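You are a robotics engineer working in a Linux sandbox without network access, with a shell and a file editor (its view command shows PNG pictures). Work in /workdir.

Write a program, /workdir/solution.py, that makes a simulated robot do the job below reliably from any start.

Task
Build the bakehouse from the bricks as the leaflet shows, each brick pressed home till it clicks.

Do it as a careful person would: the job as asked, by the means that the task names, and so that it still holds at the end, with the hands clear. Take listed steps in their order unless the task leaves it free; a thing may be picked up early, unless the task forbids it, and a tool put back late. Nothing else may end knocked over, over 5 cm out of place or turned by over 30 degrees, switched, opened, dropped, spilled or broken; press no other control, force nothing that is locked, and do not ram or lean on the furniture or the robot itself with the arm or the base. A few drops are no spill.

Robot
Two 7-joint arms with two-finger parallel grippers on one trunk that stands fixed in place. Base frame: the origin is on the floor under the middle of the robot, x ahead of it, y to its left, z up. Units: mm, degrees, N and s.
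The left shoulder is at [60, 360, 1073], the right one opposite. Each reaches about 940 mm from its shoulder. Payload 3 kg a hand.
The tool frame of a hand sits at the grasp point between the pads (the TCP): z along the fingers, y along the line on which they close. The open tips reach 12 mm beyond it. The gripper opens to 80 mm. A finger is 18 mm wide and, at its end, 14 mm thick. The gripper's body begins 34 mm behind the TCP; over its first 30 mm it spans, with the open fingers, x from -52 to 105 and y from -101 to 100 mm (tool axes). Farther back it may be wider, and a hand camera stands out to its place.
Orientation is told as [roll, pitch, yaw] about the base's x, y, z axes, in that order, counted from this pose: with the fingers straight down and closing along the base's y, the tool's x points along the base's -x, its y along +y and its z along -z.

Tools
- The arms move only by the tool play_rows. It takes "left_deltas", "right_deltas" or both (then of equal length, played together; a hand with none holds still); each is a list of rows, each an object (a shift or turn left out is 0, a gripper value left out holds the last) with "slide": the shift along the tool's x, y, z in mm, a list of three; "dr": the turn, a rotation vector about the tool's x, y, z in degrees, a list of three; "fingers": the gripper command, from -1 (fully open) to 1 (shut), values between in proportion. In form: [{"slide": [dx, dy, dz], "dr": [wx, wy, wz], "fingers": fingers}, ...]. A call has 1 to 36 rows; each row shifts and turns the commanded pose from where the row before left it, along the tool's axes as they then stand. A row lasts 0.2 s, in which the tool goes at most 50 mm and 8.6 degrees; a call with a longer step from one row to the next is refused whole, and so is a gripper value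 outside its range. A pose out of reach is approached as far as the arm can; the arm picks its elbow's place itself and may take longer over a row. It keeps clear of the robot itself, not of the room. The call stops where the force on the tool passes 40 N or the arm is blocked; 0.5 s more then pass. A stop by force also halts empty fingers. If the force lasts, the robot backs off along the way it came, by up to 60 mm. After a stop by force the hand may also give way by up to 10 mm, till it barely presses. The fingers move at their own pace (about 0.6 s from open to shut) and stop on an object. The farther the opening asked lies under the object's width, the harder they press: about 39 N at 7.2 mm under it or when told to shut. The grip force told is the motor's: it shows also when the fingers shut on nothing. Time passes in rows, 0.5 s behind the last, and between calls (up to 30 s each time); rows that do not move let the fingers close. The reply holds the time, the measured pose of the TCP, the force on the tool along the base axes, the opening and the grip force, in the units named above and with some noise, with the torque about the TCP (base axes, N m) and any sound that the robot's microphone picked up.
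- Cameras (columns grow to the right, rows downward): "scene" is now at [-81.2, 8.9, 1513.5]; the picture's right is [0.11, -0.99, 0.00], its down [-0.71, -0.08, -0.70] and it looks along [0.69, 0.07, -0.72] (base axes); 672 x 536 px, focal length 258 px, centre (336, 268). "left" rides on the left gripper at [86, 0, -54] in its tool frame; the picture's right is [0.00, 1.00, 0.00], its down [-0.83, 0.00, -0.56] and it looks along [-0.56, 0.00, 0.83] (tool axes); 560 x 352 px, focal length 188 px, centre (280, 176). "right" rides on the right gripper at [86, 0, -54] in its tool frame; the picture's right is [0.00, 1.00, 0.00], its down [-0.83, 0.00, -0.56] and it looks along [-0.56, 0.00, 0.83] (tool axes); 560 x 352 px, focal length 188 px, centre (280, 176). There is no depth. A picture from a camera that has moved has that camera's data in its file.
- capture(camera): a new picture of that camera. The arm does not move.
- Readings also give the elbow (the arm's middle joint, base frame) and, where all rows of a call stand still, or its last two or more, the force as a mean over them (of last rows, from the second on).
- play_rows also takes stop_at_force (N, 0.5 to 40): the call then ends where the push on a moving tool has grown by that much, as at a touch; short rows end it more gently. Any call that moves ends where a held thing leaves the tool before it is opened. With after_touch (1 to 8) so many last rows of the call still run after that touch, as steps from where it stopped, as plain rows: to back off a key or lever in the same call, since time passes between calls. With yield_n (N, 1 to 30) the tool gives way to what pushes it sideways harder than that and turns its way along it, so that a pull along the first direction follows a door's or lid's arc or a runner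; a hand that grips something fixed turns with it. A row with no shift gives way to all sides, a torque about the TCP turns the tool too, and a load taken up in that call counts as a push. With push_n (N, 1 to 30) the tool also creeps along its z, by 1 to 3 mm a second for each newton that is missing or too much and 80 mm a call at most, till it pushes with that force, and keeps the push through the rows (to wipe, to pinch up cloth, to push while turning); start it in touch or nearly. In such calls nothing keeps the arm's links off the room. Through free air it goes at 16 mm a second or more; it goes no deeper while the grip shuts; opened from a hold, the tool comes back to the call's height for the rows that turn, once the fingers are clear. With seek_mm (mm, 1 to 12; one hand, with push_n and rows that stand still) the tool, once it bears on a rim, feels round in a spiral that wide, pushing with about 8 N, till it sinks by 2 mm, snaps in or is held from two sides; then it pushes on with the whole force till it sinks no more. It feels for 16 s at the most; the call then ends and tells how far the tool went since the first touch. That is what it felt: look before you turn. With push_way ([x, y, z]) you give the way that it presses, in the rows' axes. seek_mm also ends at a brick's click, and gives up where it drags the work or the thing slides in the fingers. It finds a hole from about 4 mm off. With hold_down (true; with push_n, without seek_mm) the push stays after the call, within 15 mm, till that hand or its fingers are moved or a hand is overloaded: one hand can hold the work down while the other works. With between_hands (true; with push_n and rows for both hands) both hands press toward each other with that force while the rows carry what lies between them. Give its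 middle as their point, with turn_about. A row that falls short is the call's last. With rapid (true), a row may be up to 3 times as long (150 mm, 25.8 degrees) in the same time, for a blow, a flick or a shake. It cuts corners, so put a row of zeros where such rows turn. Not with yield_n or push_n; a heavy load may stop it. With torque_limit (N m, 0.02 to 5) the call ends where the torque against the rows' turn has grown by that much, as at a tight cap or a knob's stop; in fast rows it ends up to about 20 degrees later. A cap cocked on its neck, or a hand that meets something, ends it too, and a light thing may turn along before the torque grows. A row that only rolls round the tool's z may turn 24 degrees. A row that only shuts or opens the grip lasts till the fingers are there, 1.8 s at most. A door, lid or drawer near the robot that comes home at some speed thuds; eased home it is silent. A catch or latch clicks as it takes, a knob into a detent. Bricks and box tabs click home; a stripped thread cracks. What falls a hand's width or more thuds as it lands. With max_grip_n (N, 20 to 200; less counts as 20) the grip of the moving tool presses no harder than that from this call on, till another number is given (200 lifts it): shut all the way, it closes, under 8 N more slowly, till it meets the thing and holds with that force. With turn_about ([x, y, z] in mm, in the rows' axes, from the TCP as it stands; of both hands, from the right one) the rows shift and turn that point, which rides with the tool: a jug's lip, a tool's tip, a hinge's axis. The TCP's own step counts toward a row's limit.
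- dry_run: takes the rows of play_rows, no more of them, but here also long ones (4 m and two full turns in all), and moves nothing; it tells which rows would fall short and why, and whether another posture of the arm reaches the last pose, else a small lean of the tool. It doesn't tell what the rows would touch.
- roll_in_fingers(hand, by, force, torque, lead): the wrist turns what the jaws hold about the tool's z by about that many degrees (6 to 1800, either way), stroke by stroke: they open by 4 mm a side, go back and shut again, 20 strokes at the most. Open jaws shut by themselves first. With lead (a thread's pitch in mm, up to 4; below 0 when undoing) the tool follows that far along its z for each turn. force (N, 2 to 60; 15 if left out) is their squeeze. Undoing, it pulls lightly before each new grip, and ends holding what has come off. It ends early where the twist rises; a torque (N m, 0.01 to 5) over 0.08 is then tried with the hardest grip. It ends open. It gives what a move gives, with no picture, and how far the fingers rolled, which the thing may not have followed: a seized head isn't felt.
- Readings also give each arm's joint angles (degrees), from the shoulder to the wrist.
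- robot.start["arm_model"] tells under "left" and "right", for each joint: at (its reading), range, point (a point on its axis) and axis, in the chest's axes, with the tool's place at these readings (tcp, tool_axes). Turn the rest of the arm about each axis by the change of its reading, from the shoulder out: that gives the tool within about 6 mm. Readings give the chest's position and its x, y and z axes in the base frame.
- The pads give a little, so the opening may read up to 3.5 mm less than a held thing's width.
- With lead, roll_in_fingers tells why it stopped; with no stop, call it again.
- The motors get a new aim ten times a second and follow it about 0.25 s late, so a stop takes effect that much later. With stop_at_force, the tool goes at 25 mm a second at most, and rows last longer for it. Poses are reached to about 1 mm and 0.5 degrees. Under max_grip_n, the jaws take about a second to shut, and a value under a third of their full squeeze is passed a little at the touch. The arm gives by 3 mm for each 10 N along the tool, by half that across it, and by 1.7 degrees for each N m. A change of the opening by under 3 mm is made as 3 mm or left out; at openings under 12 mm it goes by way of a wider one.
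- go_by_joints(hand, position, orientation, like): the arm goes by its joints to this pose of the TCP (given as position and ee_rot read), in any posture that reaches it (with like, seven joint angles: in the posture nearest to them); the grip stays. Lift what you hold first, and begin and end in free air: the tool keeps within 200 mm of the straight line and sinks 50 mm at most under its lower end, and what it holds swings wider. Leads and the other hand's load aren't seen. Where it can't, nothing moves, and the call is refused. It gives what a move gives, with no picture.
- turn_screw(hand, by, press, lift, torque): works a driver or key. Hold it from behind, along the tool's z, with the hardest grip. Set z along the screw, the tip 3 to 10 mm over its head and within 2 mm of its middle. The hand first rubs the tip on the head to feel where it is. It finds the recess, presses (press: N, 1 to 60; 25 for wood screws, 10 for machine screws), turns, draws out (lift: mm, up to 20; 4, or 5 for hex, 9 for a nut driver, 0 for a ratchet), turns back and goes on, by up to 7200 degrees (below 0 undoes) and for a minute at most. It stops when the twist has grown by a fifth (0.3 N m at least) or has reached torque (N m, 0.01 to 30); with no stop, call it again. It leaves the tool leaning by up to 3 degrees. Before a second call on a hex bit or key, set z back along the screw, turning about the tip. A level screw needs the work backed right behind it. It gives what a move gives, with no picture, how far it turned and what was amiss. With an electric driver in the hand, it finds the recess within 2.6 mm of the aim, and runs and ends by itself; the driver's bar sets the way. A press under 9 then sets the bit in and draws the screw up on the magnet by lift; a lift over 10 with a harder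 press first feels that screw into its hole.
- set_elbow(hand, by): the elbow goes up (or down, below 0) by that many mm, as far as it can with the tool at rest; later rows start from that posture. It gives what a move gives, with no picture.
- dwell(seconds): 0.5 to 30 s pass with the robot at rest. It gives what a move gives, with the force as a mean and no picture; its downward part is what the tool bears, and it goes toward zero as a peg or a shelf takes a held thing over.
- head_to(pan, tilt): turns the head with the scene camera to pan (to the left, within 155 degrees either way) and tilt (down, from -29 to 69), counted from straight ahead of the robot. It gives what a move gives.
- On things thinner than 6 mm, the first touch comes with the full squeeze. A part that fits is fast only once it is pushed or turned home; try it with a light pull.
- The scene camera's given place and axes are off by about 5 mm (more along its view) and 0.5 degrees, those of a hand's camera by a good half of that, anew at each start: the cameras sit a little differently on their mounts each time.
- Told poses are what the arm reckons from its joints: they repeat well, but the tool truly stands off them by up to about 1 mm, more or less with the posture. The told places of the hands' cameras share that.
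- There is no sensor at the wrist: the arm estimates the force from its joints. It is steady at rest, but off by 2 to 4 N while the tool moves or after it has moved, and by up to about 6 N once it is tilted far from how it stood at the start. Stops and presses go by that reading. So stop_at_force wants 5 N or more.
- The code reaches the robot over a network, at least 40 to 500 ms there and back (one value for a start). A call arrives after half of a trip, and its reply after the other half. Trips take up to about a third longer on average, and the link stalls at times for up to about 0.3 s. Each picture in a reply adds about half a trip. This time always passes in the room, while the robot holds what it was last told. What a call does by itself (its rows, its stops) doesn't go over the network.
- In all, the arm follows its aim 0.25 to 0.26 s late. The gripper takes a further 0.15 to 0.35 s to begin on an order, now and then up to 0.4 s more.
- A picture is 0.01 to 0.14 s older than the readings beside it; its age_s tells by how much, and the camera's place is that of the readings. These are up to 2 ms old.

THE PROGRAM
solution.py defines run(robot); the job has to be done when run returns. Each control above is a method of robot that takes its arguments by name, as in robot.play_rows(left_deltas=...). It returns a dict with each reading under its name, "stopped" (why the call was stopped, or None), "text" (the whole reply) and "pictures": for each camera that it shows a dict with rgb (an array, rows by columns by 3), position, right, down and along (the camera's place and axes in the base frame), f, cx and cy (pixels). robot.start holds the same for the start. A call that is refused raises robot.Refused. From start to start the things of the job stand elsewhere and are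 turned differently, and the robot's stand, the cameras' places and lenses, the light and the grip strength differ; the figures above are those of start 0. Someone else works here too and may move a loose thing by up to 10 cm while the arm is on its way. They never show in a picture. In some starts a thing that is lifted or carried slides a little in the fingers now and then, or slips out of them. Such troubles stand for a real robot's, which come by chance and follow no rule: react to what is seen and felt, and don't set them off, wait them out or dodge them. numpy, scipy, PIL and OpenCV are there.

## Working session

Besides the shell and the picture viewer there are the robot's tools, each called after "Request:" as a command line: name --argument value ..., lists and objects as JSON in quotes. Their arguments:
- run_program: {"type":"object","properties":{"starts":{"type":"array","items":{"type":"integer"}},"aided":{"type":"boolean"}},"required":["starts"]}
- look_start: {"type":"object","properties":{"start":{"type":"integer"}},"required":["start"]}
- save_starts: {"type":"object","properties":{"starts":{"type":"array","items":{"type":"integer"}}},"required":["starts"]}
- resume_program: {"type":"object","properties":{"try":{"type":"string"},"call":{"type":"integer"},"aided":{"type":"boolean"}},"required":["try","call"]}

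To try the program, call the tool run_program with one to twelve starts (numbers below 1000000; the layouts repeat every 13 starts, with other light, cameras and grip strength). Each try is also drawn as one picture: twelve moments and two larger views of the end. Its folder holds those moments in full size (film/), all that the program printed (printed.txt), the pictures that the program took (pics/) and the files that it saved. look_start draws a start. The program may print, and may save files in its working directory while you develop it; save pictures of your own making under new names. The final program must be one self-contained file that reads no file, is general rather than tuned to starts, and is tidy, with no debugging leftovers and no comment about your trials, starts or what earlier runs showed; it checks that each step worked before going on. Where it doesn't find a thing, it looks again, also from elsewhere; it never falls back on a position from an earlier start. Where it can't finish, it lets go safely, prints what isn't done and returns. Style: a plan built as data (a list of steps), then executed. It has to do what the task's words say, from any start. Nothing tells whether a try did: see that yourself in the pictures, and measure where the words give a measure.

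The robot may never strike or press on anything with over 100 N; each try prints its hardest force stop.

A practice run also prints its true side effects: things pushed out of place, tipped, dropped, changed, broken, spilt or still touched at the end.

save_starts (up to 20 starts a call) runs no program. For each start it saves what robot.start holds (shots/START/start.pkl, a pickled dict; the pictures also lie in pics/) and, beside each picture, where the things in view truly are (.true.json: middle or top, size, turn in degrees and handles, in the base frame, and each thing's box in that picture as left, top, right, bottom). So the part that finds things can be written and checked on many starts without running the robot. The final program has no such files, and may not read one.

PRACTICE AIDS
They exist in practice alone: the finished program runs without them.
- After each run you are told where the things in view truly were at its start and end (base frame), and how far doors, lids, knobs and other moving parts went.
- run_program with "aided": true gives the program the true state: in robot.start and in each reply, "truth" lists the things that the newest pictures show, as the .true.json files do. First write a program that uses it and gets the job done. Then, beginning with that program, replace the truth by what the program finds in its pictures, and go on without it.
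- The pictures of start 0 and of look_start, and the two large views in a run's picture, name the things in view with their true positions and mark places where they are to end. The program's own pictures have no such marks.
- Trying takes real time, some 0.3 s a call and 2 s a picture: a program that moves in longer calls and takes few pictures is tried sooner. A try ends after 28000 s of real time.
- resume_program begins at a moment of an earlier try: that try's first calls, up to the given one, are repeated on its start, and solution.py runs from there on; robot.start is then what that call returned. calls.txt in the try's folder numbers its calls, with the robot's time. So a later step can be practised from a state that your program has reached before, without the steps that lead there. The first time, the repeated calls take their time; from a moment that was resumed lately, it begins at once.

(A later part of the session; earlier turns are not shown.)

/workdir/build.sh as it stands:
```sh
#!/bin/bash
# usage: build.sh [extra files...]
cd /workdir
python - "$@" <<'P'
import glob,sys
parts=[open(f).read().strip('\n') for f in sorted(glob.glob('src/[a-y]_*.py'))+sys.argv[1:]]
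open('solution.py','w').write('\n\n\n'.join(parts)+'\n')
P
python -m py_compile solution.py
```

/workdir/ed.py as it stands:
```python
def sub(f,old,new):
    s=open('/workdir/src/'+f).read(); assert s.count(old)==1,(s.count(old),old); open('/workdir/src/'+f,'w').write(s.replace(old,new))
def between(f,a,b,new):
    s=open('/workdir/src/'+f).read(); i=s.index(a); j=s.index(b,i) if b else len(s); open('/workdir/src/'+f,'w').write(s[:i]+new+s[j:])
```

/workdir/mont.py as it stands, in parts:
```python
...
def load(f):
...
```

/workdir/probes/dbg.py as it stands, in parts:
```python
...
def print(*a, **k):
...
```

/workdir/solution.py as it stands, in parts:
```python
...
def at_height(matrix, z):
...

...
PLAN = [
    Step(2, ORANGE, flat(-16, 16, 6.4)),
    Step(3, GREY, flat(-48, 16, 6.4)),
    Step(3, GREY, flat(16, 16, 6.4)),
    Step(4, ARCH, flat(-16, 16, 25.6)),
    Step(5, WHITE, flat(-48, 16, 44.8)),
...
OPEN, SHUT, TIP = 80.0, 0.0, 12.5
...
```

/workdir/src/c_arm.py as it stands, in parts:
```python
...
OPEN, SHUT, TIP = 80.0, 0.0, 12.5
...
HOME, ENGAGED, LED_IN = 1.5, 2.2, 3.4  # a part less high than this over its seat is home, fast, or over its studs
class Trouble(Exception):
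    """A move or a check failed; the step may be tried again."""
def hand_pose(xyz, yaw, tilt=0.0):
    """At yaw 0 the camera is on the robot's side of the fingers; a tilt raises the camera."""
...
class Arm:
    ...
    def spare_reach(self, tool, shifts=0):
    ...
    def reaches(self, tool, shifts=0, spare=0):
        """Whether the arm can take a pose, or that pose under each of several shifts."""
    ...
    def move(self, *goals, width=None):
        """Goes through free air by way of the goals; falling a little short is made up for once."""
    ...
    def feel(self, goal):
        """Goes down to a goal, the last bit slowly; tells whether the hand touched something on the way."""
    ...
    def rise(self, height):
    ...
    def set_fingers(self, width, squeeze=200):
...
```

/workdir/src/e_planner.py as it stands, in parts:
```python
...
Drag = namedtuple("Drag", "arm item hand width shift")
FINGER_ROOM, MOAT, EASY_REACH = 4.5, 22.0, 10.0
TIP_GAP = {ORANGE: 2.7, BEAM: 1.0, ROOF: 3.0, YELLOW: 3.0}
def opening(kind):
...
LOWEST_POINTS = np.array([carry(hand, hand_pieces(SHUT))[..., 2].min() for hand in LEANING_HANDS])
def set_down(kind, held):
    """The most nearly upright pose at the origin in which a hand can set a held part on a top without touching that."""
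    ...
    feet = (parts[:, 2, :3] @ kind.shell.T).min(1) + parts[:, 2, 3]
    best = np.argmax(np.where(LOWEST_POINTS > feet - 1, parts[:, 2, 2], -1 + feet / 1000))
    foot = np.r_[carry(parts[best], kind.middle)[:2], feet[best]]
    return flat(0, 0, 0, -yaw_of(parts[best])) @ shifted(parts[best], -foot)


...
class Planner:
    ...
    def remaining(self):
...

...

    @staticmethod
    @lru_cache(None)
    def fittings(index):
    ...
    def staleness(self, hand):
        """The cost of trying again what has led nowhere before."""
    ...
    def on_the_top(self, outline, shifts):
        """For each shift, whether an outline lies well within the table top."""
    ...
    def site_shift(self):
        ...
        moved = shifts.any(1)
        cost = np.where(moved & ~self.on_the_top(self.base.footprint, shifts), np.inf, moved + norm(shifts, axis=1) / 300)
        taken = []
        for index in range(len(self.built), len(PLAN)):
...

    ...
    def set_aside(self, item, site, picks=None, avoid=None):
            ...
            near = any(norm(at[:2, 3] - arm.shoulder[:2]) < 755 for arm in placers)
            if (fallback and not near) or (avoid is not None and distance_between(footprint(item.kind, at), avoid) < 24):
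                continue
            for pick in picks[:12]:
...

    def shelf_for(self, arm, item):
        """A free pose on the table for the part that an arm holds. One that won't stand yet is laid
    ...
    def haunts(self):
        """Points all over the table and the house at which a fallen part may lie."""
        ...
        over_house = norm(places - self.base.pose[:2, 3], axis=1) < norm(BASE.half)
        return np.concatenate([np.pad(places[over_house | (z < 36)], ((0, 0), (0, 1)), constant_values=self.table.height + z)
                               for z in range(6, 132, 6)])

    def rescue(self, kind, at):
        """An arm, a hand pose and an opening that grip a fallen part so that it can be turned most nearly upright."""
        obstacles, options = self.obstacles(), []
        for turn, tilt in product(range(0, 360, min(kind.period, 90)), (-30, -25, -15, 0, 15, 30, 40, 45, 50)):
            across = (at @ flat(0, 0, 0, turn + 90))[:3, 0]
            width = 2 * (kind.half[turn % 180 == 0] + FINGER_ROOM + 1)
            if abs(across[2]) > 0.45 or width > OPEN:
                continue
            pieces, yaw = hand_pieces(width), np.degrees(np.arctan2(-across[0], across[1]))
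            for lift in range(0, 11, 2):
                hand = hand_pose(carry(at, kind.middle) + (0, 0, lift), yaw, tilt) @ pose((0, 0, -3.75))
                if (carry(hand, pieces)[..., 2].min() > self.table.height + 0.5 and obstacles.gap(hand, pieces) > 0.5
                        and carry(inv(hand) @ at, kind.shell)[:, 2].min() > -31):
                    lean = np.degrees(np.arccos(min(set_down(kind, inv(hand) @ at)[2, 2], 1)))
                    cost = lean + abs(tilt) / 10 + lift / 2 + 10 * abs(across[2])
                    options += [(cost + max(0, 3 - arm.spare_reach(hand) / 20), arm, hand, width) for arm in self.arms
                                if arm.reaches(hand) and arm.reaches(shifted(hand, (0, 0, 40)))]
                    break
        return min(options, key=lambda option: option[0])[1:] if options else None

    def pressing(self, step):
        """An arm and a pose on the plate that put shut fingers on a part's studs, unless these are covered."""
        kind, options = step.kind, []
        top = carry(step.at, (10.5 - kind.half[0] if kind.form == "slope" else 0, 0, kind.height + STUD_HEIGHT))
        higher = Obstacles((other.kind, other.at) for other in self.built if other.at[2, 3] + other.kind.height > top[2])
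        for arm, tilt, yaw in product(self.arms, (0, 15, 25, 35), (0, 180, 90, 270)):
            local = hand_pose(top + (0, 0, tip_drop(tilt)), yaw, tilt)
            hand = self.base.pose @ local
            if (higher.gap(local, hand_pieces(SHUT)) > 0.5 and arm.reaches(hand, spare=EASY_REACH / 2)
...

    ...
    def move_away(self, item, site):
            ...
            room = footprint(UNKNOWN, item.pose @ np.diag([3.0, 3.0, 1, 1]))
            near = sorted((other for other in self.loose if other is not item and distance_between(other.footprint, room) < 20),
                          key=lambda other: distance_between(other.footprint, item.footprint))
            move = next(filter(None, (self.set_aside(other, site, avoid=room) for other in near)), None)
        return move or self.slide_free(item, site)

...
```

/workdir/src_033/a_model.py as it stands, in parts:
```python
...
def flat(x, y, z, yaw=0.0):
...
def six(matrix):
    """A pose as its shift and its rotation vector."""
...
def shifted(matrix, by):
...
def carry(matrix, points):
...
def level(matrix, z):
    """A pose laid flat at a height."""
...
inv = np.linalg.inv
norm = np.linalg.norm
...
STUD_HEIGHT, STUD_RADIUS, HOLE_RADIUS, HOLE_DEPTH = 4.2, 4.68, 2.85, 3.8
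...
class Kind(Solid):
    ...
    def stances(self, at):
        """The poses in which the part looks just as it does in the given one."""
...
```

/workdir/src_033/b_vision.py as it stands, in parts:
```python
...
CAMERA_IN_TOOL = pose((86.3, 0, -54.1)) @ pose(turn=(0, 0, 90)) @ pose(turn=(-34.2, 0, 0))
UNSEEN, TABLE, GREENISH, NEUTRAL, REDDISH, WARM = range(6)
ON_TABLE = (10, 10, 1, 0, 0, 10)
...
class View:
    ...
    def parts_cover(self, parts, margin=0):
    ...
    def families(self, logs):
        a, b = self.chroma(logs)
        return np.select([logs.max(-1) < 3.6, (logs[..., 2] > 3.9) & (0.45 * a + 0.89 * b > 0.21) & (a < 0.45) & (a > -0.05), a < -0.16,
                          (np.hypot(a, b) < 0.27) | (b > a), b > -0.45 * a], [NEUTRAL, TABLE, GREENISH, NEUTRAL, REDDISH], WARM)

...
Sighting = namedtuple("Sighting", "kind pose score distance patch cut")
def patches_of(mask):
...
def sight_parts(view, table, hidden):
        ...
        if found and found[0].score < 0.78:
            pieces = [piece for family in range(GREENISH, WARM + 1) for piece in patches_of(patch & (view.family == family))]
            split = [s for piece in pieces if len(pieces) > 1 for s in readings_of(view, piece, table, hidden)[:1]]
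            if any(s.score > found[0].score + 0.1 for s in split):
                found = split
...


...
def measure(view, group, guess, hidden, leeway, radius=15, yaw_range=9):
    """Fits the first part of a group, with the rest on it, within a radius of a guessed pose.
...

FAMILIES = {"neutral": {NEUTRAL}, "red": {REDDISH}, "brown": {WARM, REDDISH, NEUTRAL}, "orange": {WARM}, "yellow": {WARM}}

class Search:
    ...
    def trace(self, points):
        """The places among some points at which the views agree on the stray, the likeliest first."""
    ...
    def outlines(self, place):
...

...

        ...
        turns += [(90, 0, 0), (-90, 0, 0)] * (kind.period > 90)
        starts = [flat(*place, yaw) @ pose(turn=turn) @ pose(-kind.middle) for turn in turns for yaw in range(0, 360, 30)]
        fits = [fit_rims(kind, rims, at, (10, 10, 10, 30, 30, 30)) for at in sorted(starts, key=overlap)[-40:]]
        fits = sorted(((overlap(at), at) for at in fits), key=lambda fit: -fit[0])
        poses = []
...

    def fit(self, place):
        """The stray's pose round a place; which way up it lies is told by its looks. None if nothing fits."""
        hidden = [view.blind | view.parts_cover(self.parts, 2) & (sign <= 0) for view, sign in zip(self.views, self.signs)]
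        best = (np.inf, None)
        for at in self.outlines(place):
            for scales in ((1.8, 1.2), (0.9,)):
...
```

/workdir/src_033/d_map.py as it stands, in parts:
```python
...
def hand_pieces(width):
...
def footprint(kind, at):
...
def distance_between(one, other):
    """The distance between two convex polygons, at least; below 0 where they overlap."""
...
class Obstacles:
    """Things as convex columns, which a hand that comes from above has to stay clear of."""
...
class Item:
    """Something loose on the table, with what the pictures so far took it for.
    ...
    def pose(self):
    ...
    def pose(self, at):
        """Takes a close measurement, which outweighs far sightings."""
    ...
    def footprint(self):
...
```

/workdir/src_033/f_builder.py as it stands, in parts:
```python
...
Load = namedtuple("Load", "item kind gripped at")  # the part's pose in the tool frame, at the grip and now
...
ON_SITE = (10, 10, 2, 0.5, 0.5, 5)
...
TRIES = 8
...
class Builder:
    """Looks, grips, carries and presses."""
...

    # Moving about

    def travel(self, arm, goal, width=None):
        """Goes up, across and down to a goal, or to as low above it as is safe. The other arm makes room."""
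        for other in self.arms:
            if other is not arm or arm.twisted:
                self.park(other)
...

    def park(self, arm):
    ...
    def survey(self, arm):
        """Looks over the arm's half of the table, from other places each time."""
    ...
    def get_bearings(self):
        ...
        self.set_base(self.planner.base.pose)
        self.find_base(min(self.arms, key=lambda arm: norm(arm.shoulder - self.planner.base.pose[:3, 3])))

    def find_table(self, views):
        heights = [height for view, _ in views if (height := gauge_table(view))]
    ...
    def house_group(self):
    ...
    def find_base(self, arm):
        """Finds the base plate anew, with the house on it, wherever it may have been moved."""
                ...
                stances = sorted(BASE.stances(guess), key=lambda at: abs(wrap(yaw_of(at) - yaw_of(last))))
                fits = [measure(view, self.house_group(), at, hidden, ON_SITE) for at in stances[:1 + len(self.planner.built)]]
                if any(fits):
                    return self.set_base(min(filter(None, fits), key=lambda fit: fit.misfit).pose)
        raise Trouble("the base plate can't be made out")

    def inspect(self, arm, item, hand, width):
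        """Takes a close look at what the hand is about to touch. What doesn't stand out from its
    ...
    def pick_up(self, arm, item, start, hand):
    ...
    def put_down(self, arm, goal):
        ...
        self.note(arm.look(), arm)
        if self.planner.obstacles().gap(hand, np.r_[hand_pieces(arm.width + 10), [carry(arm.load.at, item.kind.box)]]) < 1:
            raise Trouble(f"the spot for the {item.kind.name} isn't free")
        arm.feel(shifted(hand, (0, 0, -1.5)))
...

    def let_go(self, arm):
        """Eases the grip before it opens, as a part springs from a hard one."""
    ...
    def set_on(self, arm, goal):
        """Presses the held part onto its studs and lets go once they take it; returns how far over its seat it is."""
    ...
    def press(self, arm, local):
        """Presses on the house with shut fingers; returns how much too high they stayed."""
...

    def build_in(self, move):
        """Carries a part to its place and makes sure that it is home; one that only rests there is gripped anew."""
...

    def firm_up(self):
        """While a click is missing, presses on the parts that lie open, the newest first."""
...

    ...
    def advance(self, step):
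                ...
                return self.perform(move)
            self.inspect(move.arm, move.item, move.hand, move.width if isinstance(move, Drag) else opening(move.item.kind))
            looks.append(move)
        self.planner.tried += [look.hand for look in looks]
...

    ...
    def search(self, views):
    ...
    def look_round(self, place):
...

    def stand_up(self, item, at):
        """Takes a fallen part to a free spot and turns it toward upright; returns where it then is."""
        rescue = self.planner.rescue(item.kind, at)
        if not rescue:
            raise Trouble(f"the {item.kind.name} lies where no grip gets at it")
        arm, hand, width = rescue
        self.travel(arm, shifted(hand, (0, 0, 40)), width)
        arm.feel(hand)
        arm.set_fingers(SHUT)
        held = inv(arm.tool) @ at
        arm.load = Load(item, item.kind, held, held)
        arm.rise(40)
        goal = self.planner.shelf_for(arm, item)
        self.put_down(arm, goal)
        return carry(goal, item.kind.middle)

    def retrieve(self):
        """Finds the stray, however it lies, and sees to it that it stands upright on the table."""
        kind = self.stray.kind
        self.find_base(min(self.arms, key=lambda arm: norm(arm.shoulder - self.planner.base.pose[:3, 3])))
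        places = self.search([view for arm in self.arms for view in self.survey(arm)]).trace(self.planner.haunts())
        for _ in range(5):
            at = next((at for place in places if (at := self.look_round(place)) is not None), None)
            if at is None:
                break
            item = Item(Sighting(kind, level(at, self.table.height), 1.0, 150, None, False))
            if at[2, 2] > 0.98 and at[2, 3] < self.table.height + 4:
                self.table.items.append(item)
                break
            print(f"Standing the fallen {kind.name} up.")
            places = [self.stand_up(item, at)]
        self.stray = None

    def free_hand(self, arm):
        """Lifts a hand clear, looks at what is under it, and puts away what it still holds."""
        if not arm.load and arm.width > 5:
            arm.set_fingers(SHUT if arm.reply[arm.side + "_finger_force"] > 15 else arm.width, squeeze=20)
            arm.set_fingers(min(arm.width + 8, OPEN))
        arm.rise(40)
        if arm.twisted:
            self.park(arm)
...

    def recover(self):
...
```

```bash
cd /workdir && python - <<'P'
from ed import *
sub('e_planner.py','''    best = np.argmax(np.where(LOWEST_POINTS > feet - 1, parts[:, 2, 2], -1 + feet / 1000))
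''','''    best = np.argmax(parts[:, 2, 2] - np.maximum(feet - 1 - LOWEST_POINTS, 0))
''')
between('e_planner.py','    def rescue(self, kind, at):','    def pressing(self, step):','''    def rescue(self, kind, at):
        """How to grip a fallen part so that it can be turned most nearly upright.
        Fingers that can't get in squarely come askew, and turn the part as they shut."""
        obstacles, options, middle = self.obstacles(), [], carry(at, kind.middle)
        for turn, skew in product(range(0, 360, min(kind.period, 90)), (0, 20, -20, 40, -40)):
            across = (at @ flat(0, 0, 0, turn + 90))[:3, 0]
            yaw = np.degrees(np.arctan2(-across[0], across[1]))
            spread = (carry(at, kind.shell) - middle) @ flat(0, 0, 0, yaw + skew)[:3, 1]
            width = 2 * (abs(spread).max() + FINGER_ROOM)
            if abs(across[2]) > 0.45 or width > OPEN:
                continue
            pieces = hand_pieces(width)
            for tilt in (-30, -25, -15, 0, 15, 30, 40, 45, 50):
                for lift in range(0, 11, 2):
                    hand, square = (hand_pose(middle + (0, 0, lift), way, tilt) @ pose((0, 0, -3.75))
                                    for way in (yaw + skew, yaw))
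                    held = inv(square) @ at
                    if (carry(hand, pieces)[..., 2].min() > self.table.height + 0.5
                            and carry(held, kind.shell)[:, 2].min() > -31 and obstacles.gap(hand, pieces) > 0.5):
                        lean = np.degrees(np.arccos(min(set_down(kind, held)[2, 2], 1)))
                        cost = lean + abs(tilt) / 10 + lift / 2 + 10 * abs(across[2]) + abs(skew) / 2
                        options += [Rescue(cost + max(0, 3 - arm.spare_reach(hand) / 20) + 5 * self.staleness(hand),
                                           arm, hand, width, held)
                                    for arm in self.arms if arm.reaches(hand, np.array([(0, 0, 0), (0, 0, 40)])).all()]
                        break
        return min(options, key=lambda option: option.cost, default=None)

''')
sub('e_planner.py','''FINGER_ROOM, MOAT''','''Rescue = namedtuple("Rescue", "cost arm hand width held")
FINGER_ROOM, MOAT''')
between('f_builder.py','    def build_in(self, move):','    def firm_up(self):','''    def make_fast(self, step, gap, clicks):
        """Presses on a part that has been let go, unless it has clicked and is home. Counts it as built in
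        once it is home; returns how far over its seat it is."""
        for _ in range(2):
            if (self.clicks <= clicks or abs(gap) > HOME) and (pressing := self.planner.pressing(step)):
                gap = self.press(*pressing)
        if abs(gap) < HOME:
            self.planner.built.append(step)
        return gap

    def build_in(self, move):
        """Carries a part to its place and makes sure that it is home; one that only rests there is gripped anew."""
        arm, item, hand, start, goal, step = move
        grip, clicks = inv(start) @ hand, self.clicks
        for _ in range(3):
            self.pick_up(arm, item, start, start @ grip)
            gap = self.make_fast(step, self.set_on(arm, goal), clicks)
            if abs(gap) < HOME:
                return
            if not 0 < gap < 2 * STUD_HEIGHT:
                break
            start = shifted(self.planner.base.pose @ goal, (0, 0, gap))
        raise Trouble(f"the {step.kind.name} didn't stay on its studs")

''')
between('f_builder.py','    def stand_up(self, item, at):','    def free_hand(self, arm):','''    def stand_up(self, item, at):
        """Takes a fallen part to a free spot and turns it toward upright; returns where it then is."""
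        rescue = self.planner.rescue(item.kind, at)
        if not rescue:
            raise Trouble(f"the {item.kind.name} lies where no grip gets at it")
        _, arm, hand, width, held = rescue
        self.planner.tried.append(hand)
        self.travel(arm, shifted(hand, (0, 0, 40)), width)
        arm.feel(hand)
        arm.set_fingers(SHUT)
        held = shifted(held, (inv(arm.tool) @ hand)[:3, 3])
        arm.load = Load(item, item.kind, held, held)
        arm.rise(40)
        goal = self.planner.shelf_for(arm, item)
        self.put_down(arm, goal)
        return carry(goal, item.kind.middle)

    def is_seated(self, kind, at):
        """Whether a stray sits in its own place on the house, and is or can be pressed home there."""
        step = self.planner.remaining[0]
        seats = [self.planner.base.pose @ seat for seat in kind.stances(step.at) if kind is step.kind]
        return (any(norm(six(inv(seat) @ at)) < 12 for seat in seats)
                and abs(self.make_fast(step, np.inf, len(self.planner.built))) < HOME)

    def retrieve(self):
        """Finds the stray, however it lies, and sees to it that it stands upright on the table."""
        kind = self.stray.kind
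        self.find_base(self.nearest_arm(self.planner.base.pose[:3, 3]))
        places = self.search([view for arm in self.arms for view in self.survey(arm)]).trace(self.planner.haunts())
        for _ in range(5):
            at = next((at for place in places if (at := self.look_round(place)) is not None), None)
            if at is None or self.is_seated(kind, at):
                break
            item = Item(Sighting(kind, level(at, self.table.height), 1.0, 150, None, False))
            if at[2, 2] > 0.99 and at[2, 3] < self.table.height + 4:
                self.table.items.append(item)
                break
            print(f"Standing the fallen {kind.name} up.")
            places = [self.stand_up(item, at)]
        self.stray = None

''')
sub('f_builder.py','''        self.find_base(min(self.arms, key=lambda arm: norm(arm.shoulder - self.planner.base.pose[:3, 3])))

    def find_table''','''        self.find_base(self.nearest_arm(self.planner.base.pose[:3, 3]))

    def find_table''')
sub('f_builder.py','''    # Moving about

''','''    # Moving about

    def nearest_arm(self, place):
        return min(self.arms, key=lambda arm: norm(arm.shoulder - place))

''')
P
grep -n "self.stray" src/f_builder.py
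```

```text
25:        self.stray = None
190:        self.stray = Stray(kind, [item for item in self.planner.loose if item.wanted and item not in suspects])
408:        self.stray = None
430:        if self.stray:
443:        kind, others = self.stray
485:        kind = self.stray.kind
498:        self.stray = None
```

```bash
cd /workdir && python - <<'P'
from ed import *
between('f_builder.py','    def persist(self, action, *arguments):',None,'''    def withdraw(self, arm):
        """Leaves a hand empty and clear. What it still holds is lowered until it rests on something."""
        if arm.load:
            arm.feel(at_height(arm.aim, self.table.height + TIP))
            self.let_go(arm)
        self.park(arm)

    def persist(self, action, *arguments):
        """Does something, starting over after each trouble; tells whether it got done."""
        for _ in range(TRIES):
            try:
                action(*arguments)
                return True
            except Trouble as trouble:
                print(f"Trying again, since {trouble}.")
                self.recover()
        return False


def run(robot):
    builder = Builder(robot)
    if builder.persist(builder.get_bearings):
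        for step in PLAN:
            if not builder.persist(builder.build, step):
                break
    for arm in builder.arms:
        builder.persist(builder.withdraw, arm)
    for step in builder.planner.remaining:
        print(f"Not done: step {step.number}, the {step.kind.name}.")
    if builder.clicks < len(builder.planner.built):
        print(f"Not sure: {len(builder.planner.built) - builder.clicks} of the parts weren't heard to click.")
''')
P
./build.sh && awk 'length>120{print FILENAME":"FNR": "length}' src/*.py; python -m pyflakes solution.py 2>&1 | head; python - <<'P'
import re,ast,collections
s=open('/workdir/solution.py').read()
t=ast.parse(s)
names=collections.Counter(re.findall(r'[A-Za-z_]\w*',s))
for n in ast.walk(t):
    if isinstance(n,(ast.FunctionDef,ast.ClassDef)) and names[n.name]<2: print('unused',n.name)
    if isinstance(n,ast.Name) and isinstance(n.ctx,ast.Store) and names[n.id]<2: print('unused var',n.id)
    if isinstance(n,ast.Attribute) and isinstance(n.ctx,ast.Store) and names[n.attr]<2: print('unused attr',n.attr)
P
```

```text
src/b_vision.py:118: 136
src/b_vision.py:119: 128
src/b_vision.py:393: 125
src/b_vision.py:467: 122
src/b_vision.py:511: 122
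src/b_vision.py:523: 123
src/e_planner.py:170: 122
src/e_planner.py:220: 121
src/e_planner.py:253: 125
src/e_planner.py:287: 121
src/e_planner.py:349: 128
src/f_builder.py:211: 127
src/f_builder.py:291: 123
src/f_builder.py:424: 123
python3.13: No module named pyflakes
unused var UNSEEN
```

```bash
cd /workdir && python - <<'P'
from ed import *
sub('b_vision.py','UNSEEN, TABLE, GREENISH, NEUTRAL, REDDISH, WARM = range(6)','TABLE, GREENISH, NEUTRAL, REDDISH, WARM = range(1, 6)')
between('b_vision.py','        return np.select([logs.max(-1) < 3.6','    @staticmethod\n    def chroma','''        rules = [(logs.max(-1) < 3.6, NEUTRAL),
                 ((logs[..., 2] > 3.9) & (0.45 * a + 0.89 * b > 0.21) & (a < 0.45) & (a > -0.05), TABLE),
                 (a < -0.16, GREENISH),
                 ((np.hypot(a, b) < 0.27) | (b > a), NEUTRAL),
                 (b > -0.45 * a, REDDISH)]
        return np.select(*zip(*rules), WARM)

''')
sub('b_vision.py','''            pieces = [piece for family in range(GREENISH, WARM + 1) for piece in patches_of(patch & (view.family == family))]
''','''            pieces = [piece for family in range(GREENISH, WARM + 1)
                      for piece in patches_of(patch & (view.family == family))]
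''')
sub('b_vision.py','''FAMILIES = {"neutral": {NEUTRAL}, "red": {REDDISH}, "brown": {WARM, REDDISH, NEUTRAL}, "orange": {WARM}, "yellow": {WARM}}''',
'''FAMILIES = {"neutral": {NEUTRAL}, "red": {REDDISH}, "orange": {WARM}, "yellow": {WARM},
            "brown": {WARM, REDDISH, NEUTRAL}}''')
sub('b_vision.py','''        starts = [flat(*place, yaw) @ pose(turn=turn) @ pose(-kind.middle) for turn in turns for yaw in range(0, 360, 30)]
''','''        starts = [flat(*place, yaw) @ pose(turn=turn) @ pose(-kind.middle)
                  for turn in turns for yaw in range(0, 360, 30)]
''')
sub('b_vision.py','''        hidden = [view.blind | view.parts_cover(self.parts, 2) & (sign <= 0) for view, sign in zip(self.views, self.signs)]
''','''        hidden = [view.blind | view.parts_cover(self.parts, 2) & (sign <= 0)
                  for view, sign in zip(self.views, self.signs)]
''')
sub('e_planner.py','''        cost = np.where(moved & ~self.on_the_top(self.base.footprint, shifts), np.inf, moved + norm(shifts, axis=1) / 300)
''','''        cost = moved + norm(shifts, axis=1) / 300
        cost[moved & ~self.on_the_top(self.base.footprint, shifts)] = np.inf
''')
sub('e_planner.py','''            if (fallback and not near) or (avoid is not None and distance_between(footprint(item.kind, at), avoid) < 24):
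''','''            if fallback and not near or avoid is not None and distance_between(footprint(item.kind, at), avoid) < 24:
''')
sub('e_planner.py','''        return np.concatenate([np.pad(places[over_house | (z < 36)], ((0, 0), (0, 1)), constant_values=self.table.height + z)
                               for z in range(6, 132, 6)])
''','''        return np.concatenate([np.insert(places[over_house | (z < 36)], 2, self.table.height + z, axis=1)
                               for z in range(6, 132, 6)])
''')
sub('e_planner.py','''        higher = Obstacles((other.kind, other.at) for other in self.built if other.at[2, 3] + other.kind.height > top[2])
''','''        higher = Obstacles((other.kind, other.at) for other in self.built
                           if other.at[2, 3] + other.kind.height > top[2])
''')
sub('e_planner.py','''            near = sorted((other for other in self.loose if other is not item and distance_between(other.footprint, room) < 20),
                          key=lambda other: distance_between(other.footprint, item.footprint))
''','''            near = [other for other in self.loose if other is not item and distance_between(other.footprint, room) < 20]
            near.sort(key=lambda other: distance_between(other.footprint, item.footprint))
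''')
sub('f_builder.py','''                fits = [measure(view, self.house_group(), at, hidden, ON_SITE) for at in stances[:1 + len(self.planner.built)]]
''','''                fits = [measure(view, self.house_group(), at, hidden, ON_SITE)
                        for at in (stances if self.planner.built else stances[:1])]
''')
sub('f_builder.py','''        if self.planner.obstacles().gap(hand, np.r_[hand_pieces(arm.width + 10), [carry(arm.load.at, item.kind.box)]]) < 1:
''','''        pieces = np.r_[hand_pieces(arm.width + 10), [carry(arm.load.at, item.kind.box)]]
        if self.planner.obstacles().gap(hand, pieces) < 1:
''')
sub('f_builder.py','''            self.inspect(move.arm, move.item, move.hand, move.width if isinstance(move, Drag) else opening(move.item.kind))
''','''            width = move.width if isinstance(move, Drag) else opening(move.item.kind)
            self.inspect(move.arm, move.item, move.hand, width)
''')
P
./build.sh && awk 'length>120{print FILENAME":"FNR": "length}' src/*.py; grep -n "UNSEEN" *.py probes/*.py | head; export OMP_NUM_THREADS=1 OPENBLAS_NUM_THREADS=1; time python simplan.py 0 3 2>&1 | tail -8 | cut -c1-300
```

```text
0 19 6s r:yellow sl/0/143 r:grey bric/0/126 rDRAG:green bas/0>646,-146 rDRAG:red slope/45>845,-138 L R R R R L L R R r:red slope/15/77 R R L/15 L R/15
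1 18 8s r:red brick/0/115 rDRAG:green bas/0>742,-67 l:white bri/25/490 R R R/15 L/15 R R r:long brow/25/346 R R R R R L/15 R L/15
2 17 5s rDRAG:green bas/0>689,-98 rDRAG:white arc/35>782,-161 l:long brow/35/178 L R R/15 R R R L R R R R L/15 L R/15
real	0m27.905s
user	0m26.822s
sys	0m0.313s
```

```bash
cd /workdir && ./build.sh probes/dbg.py && cp -r src src_034
```

```text
(no output)
```

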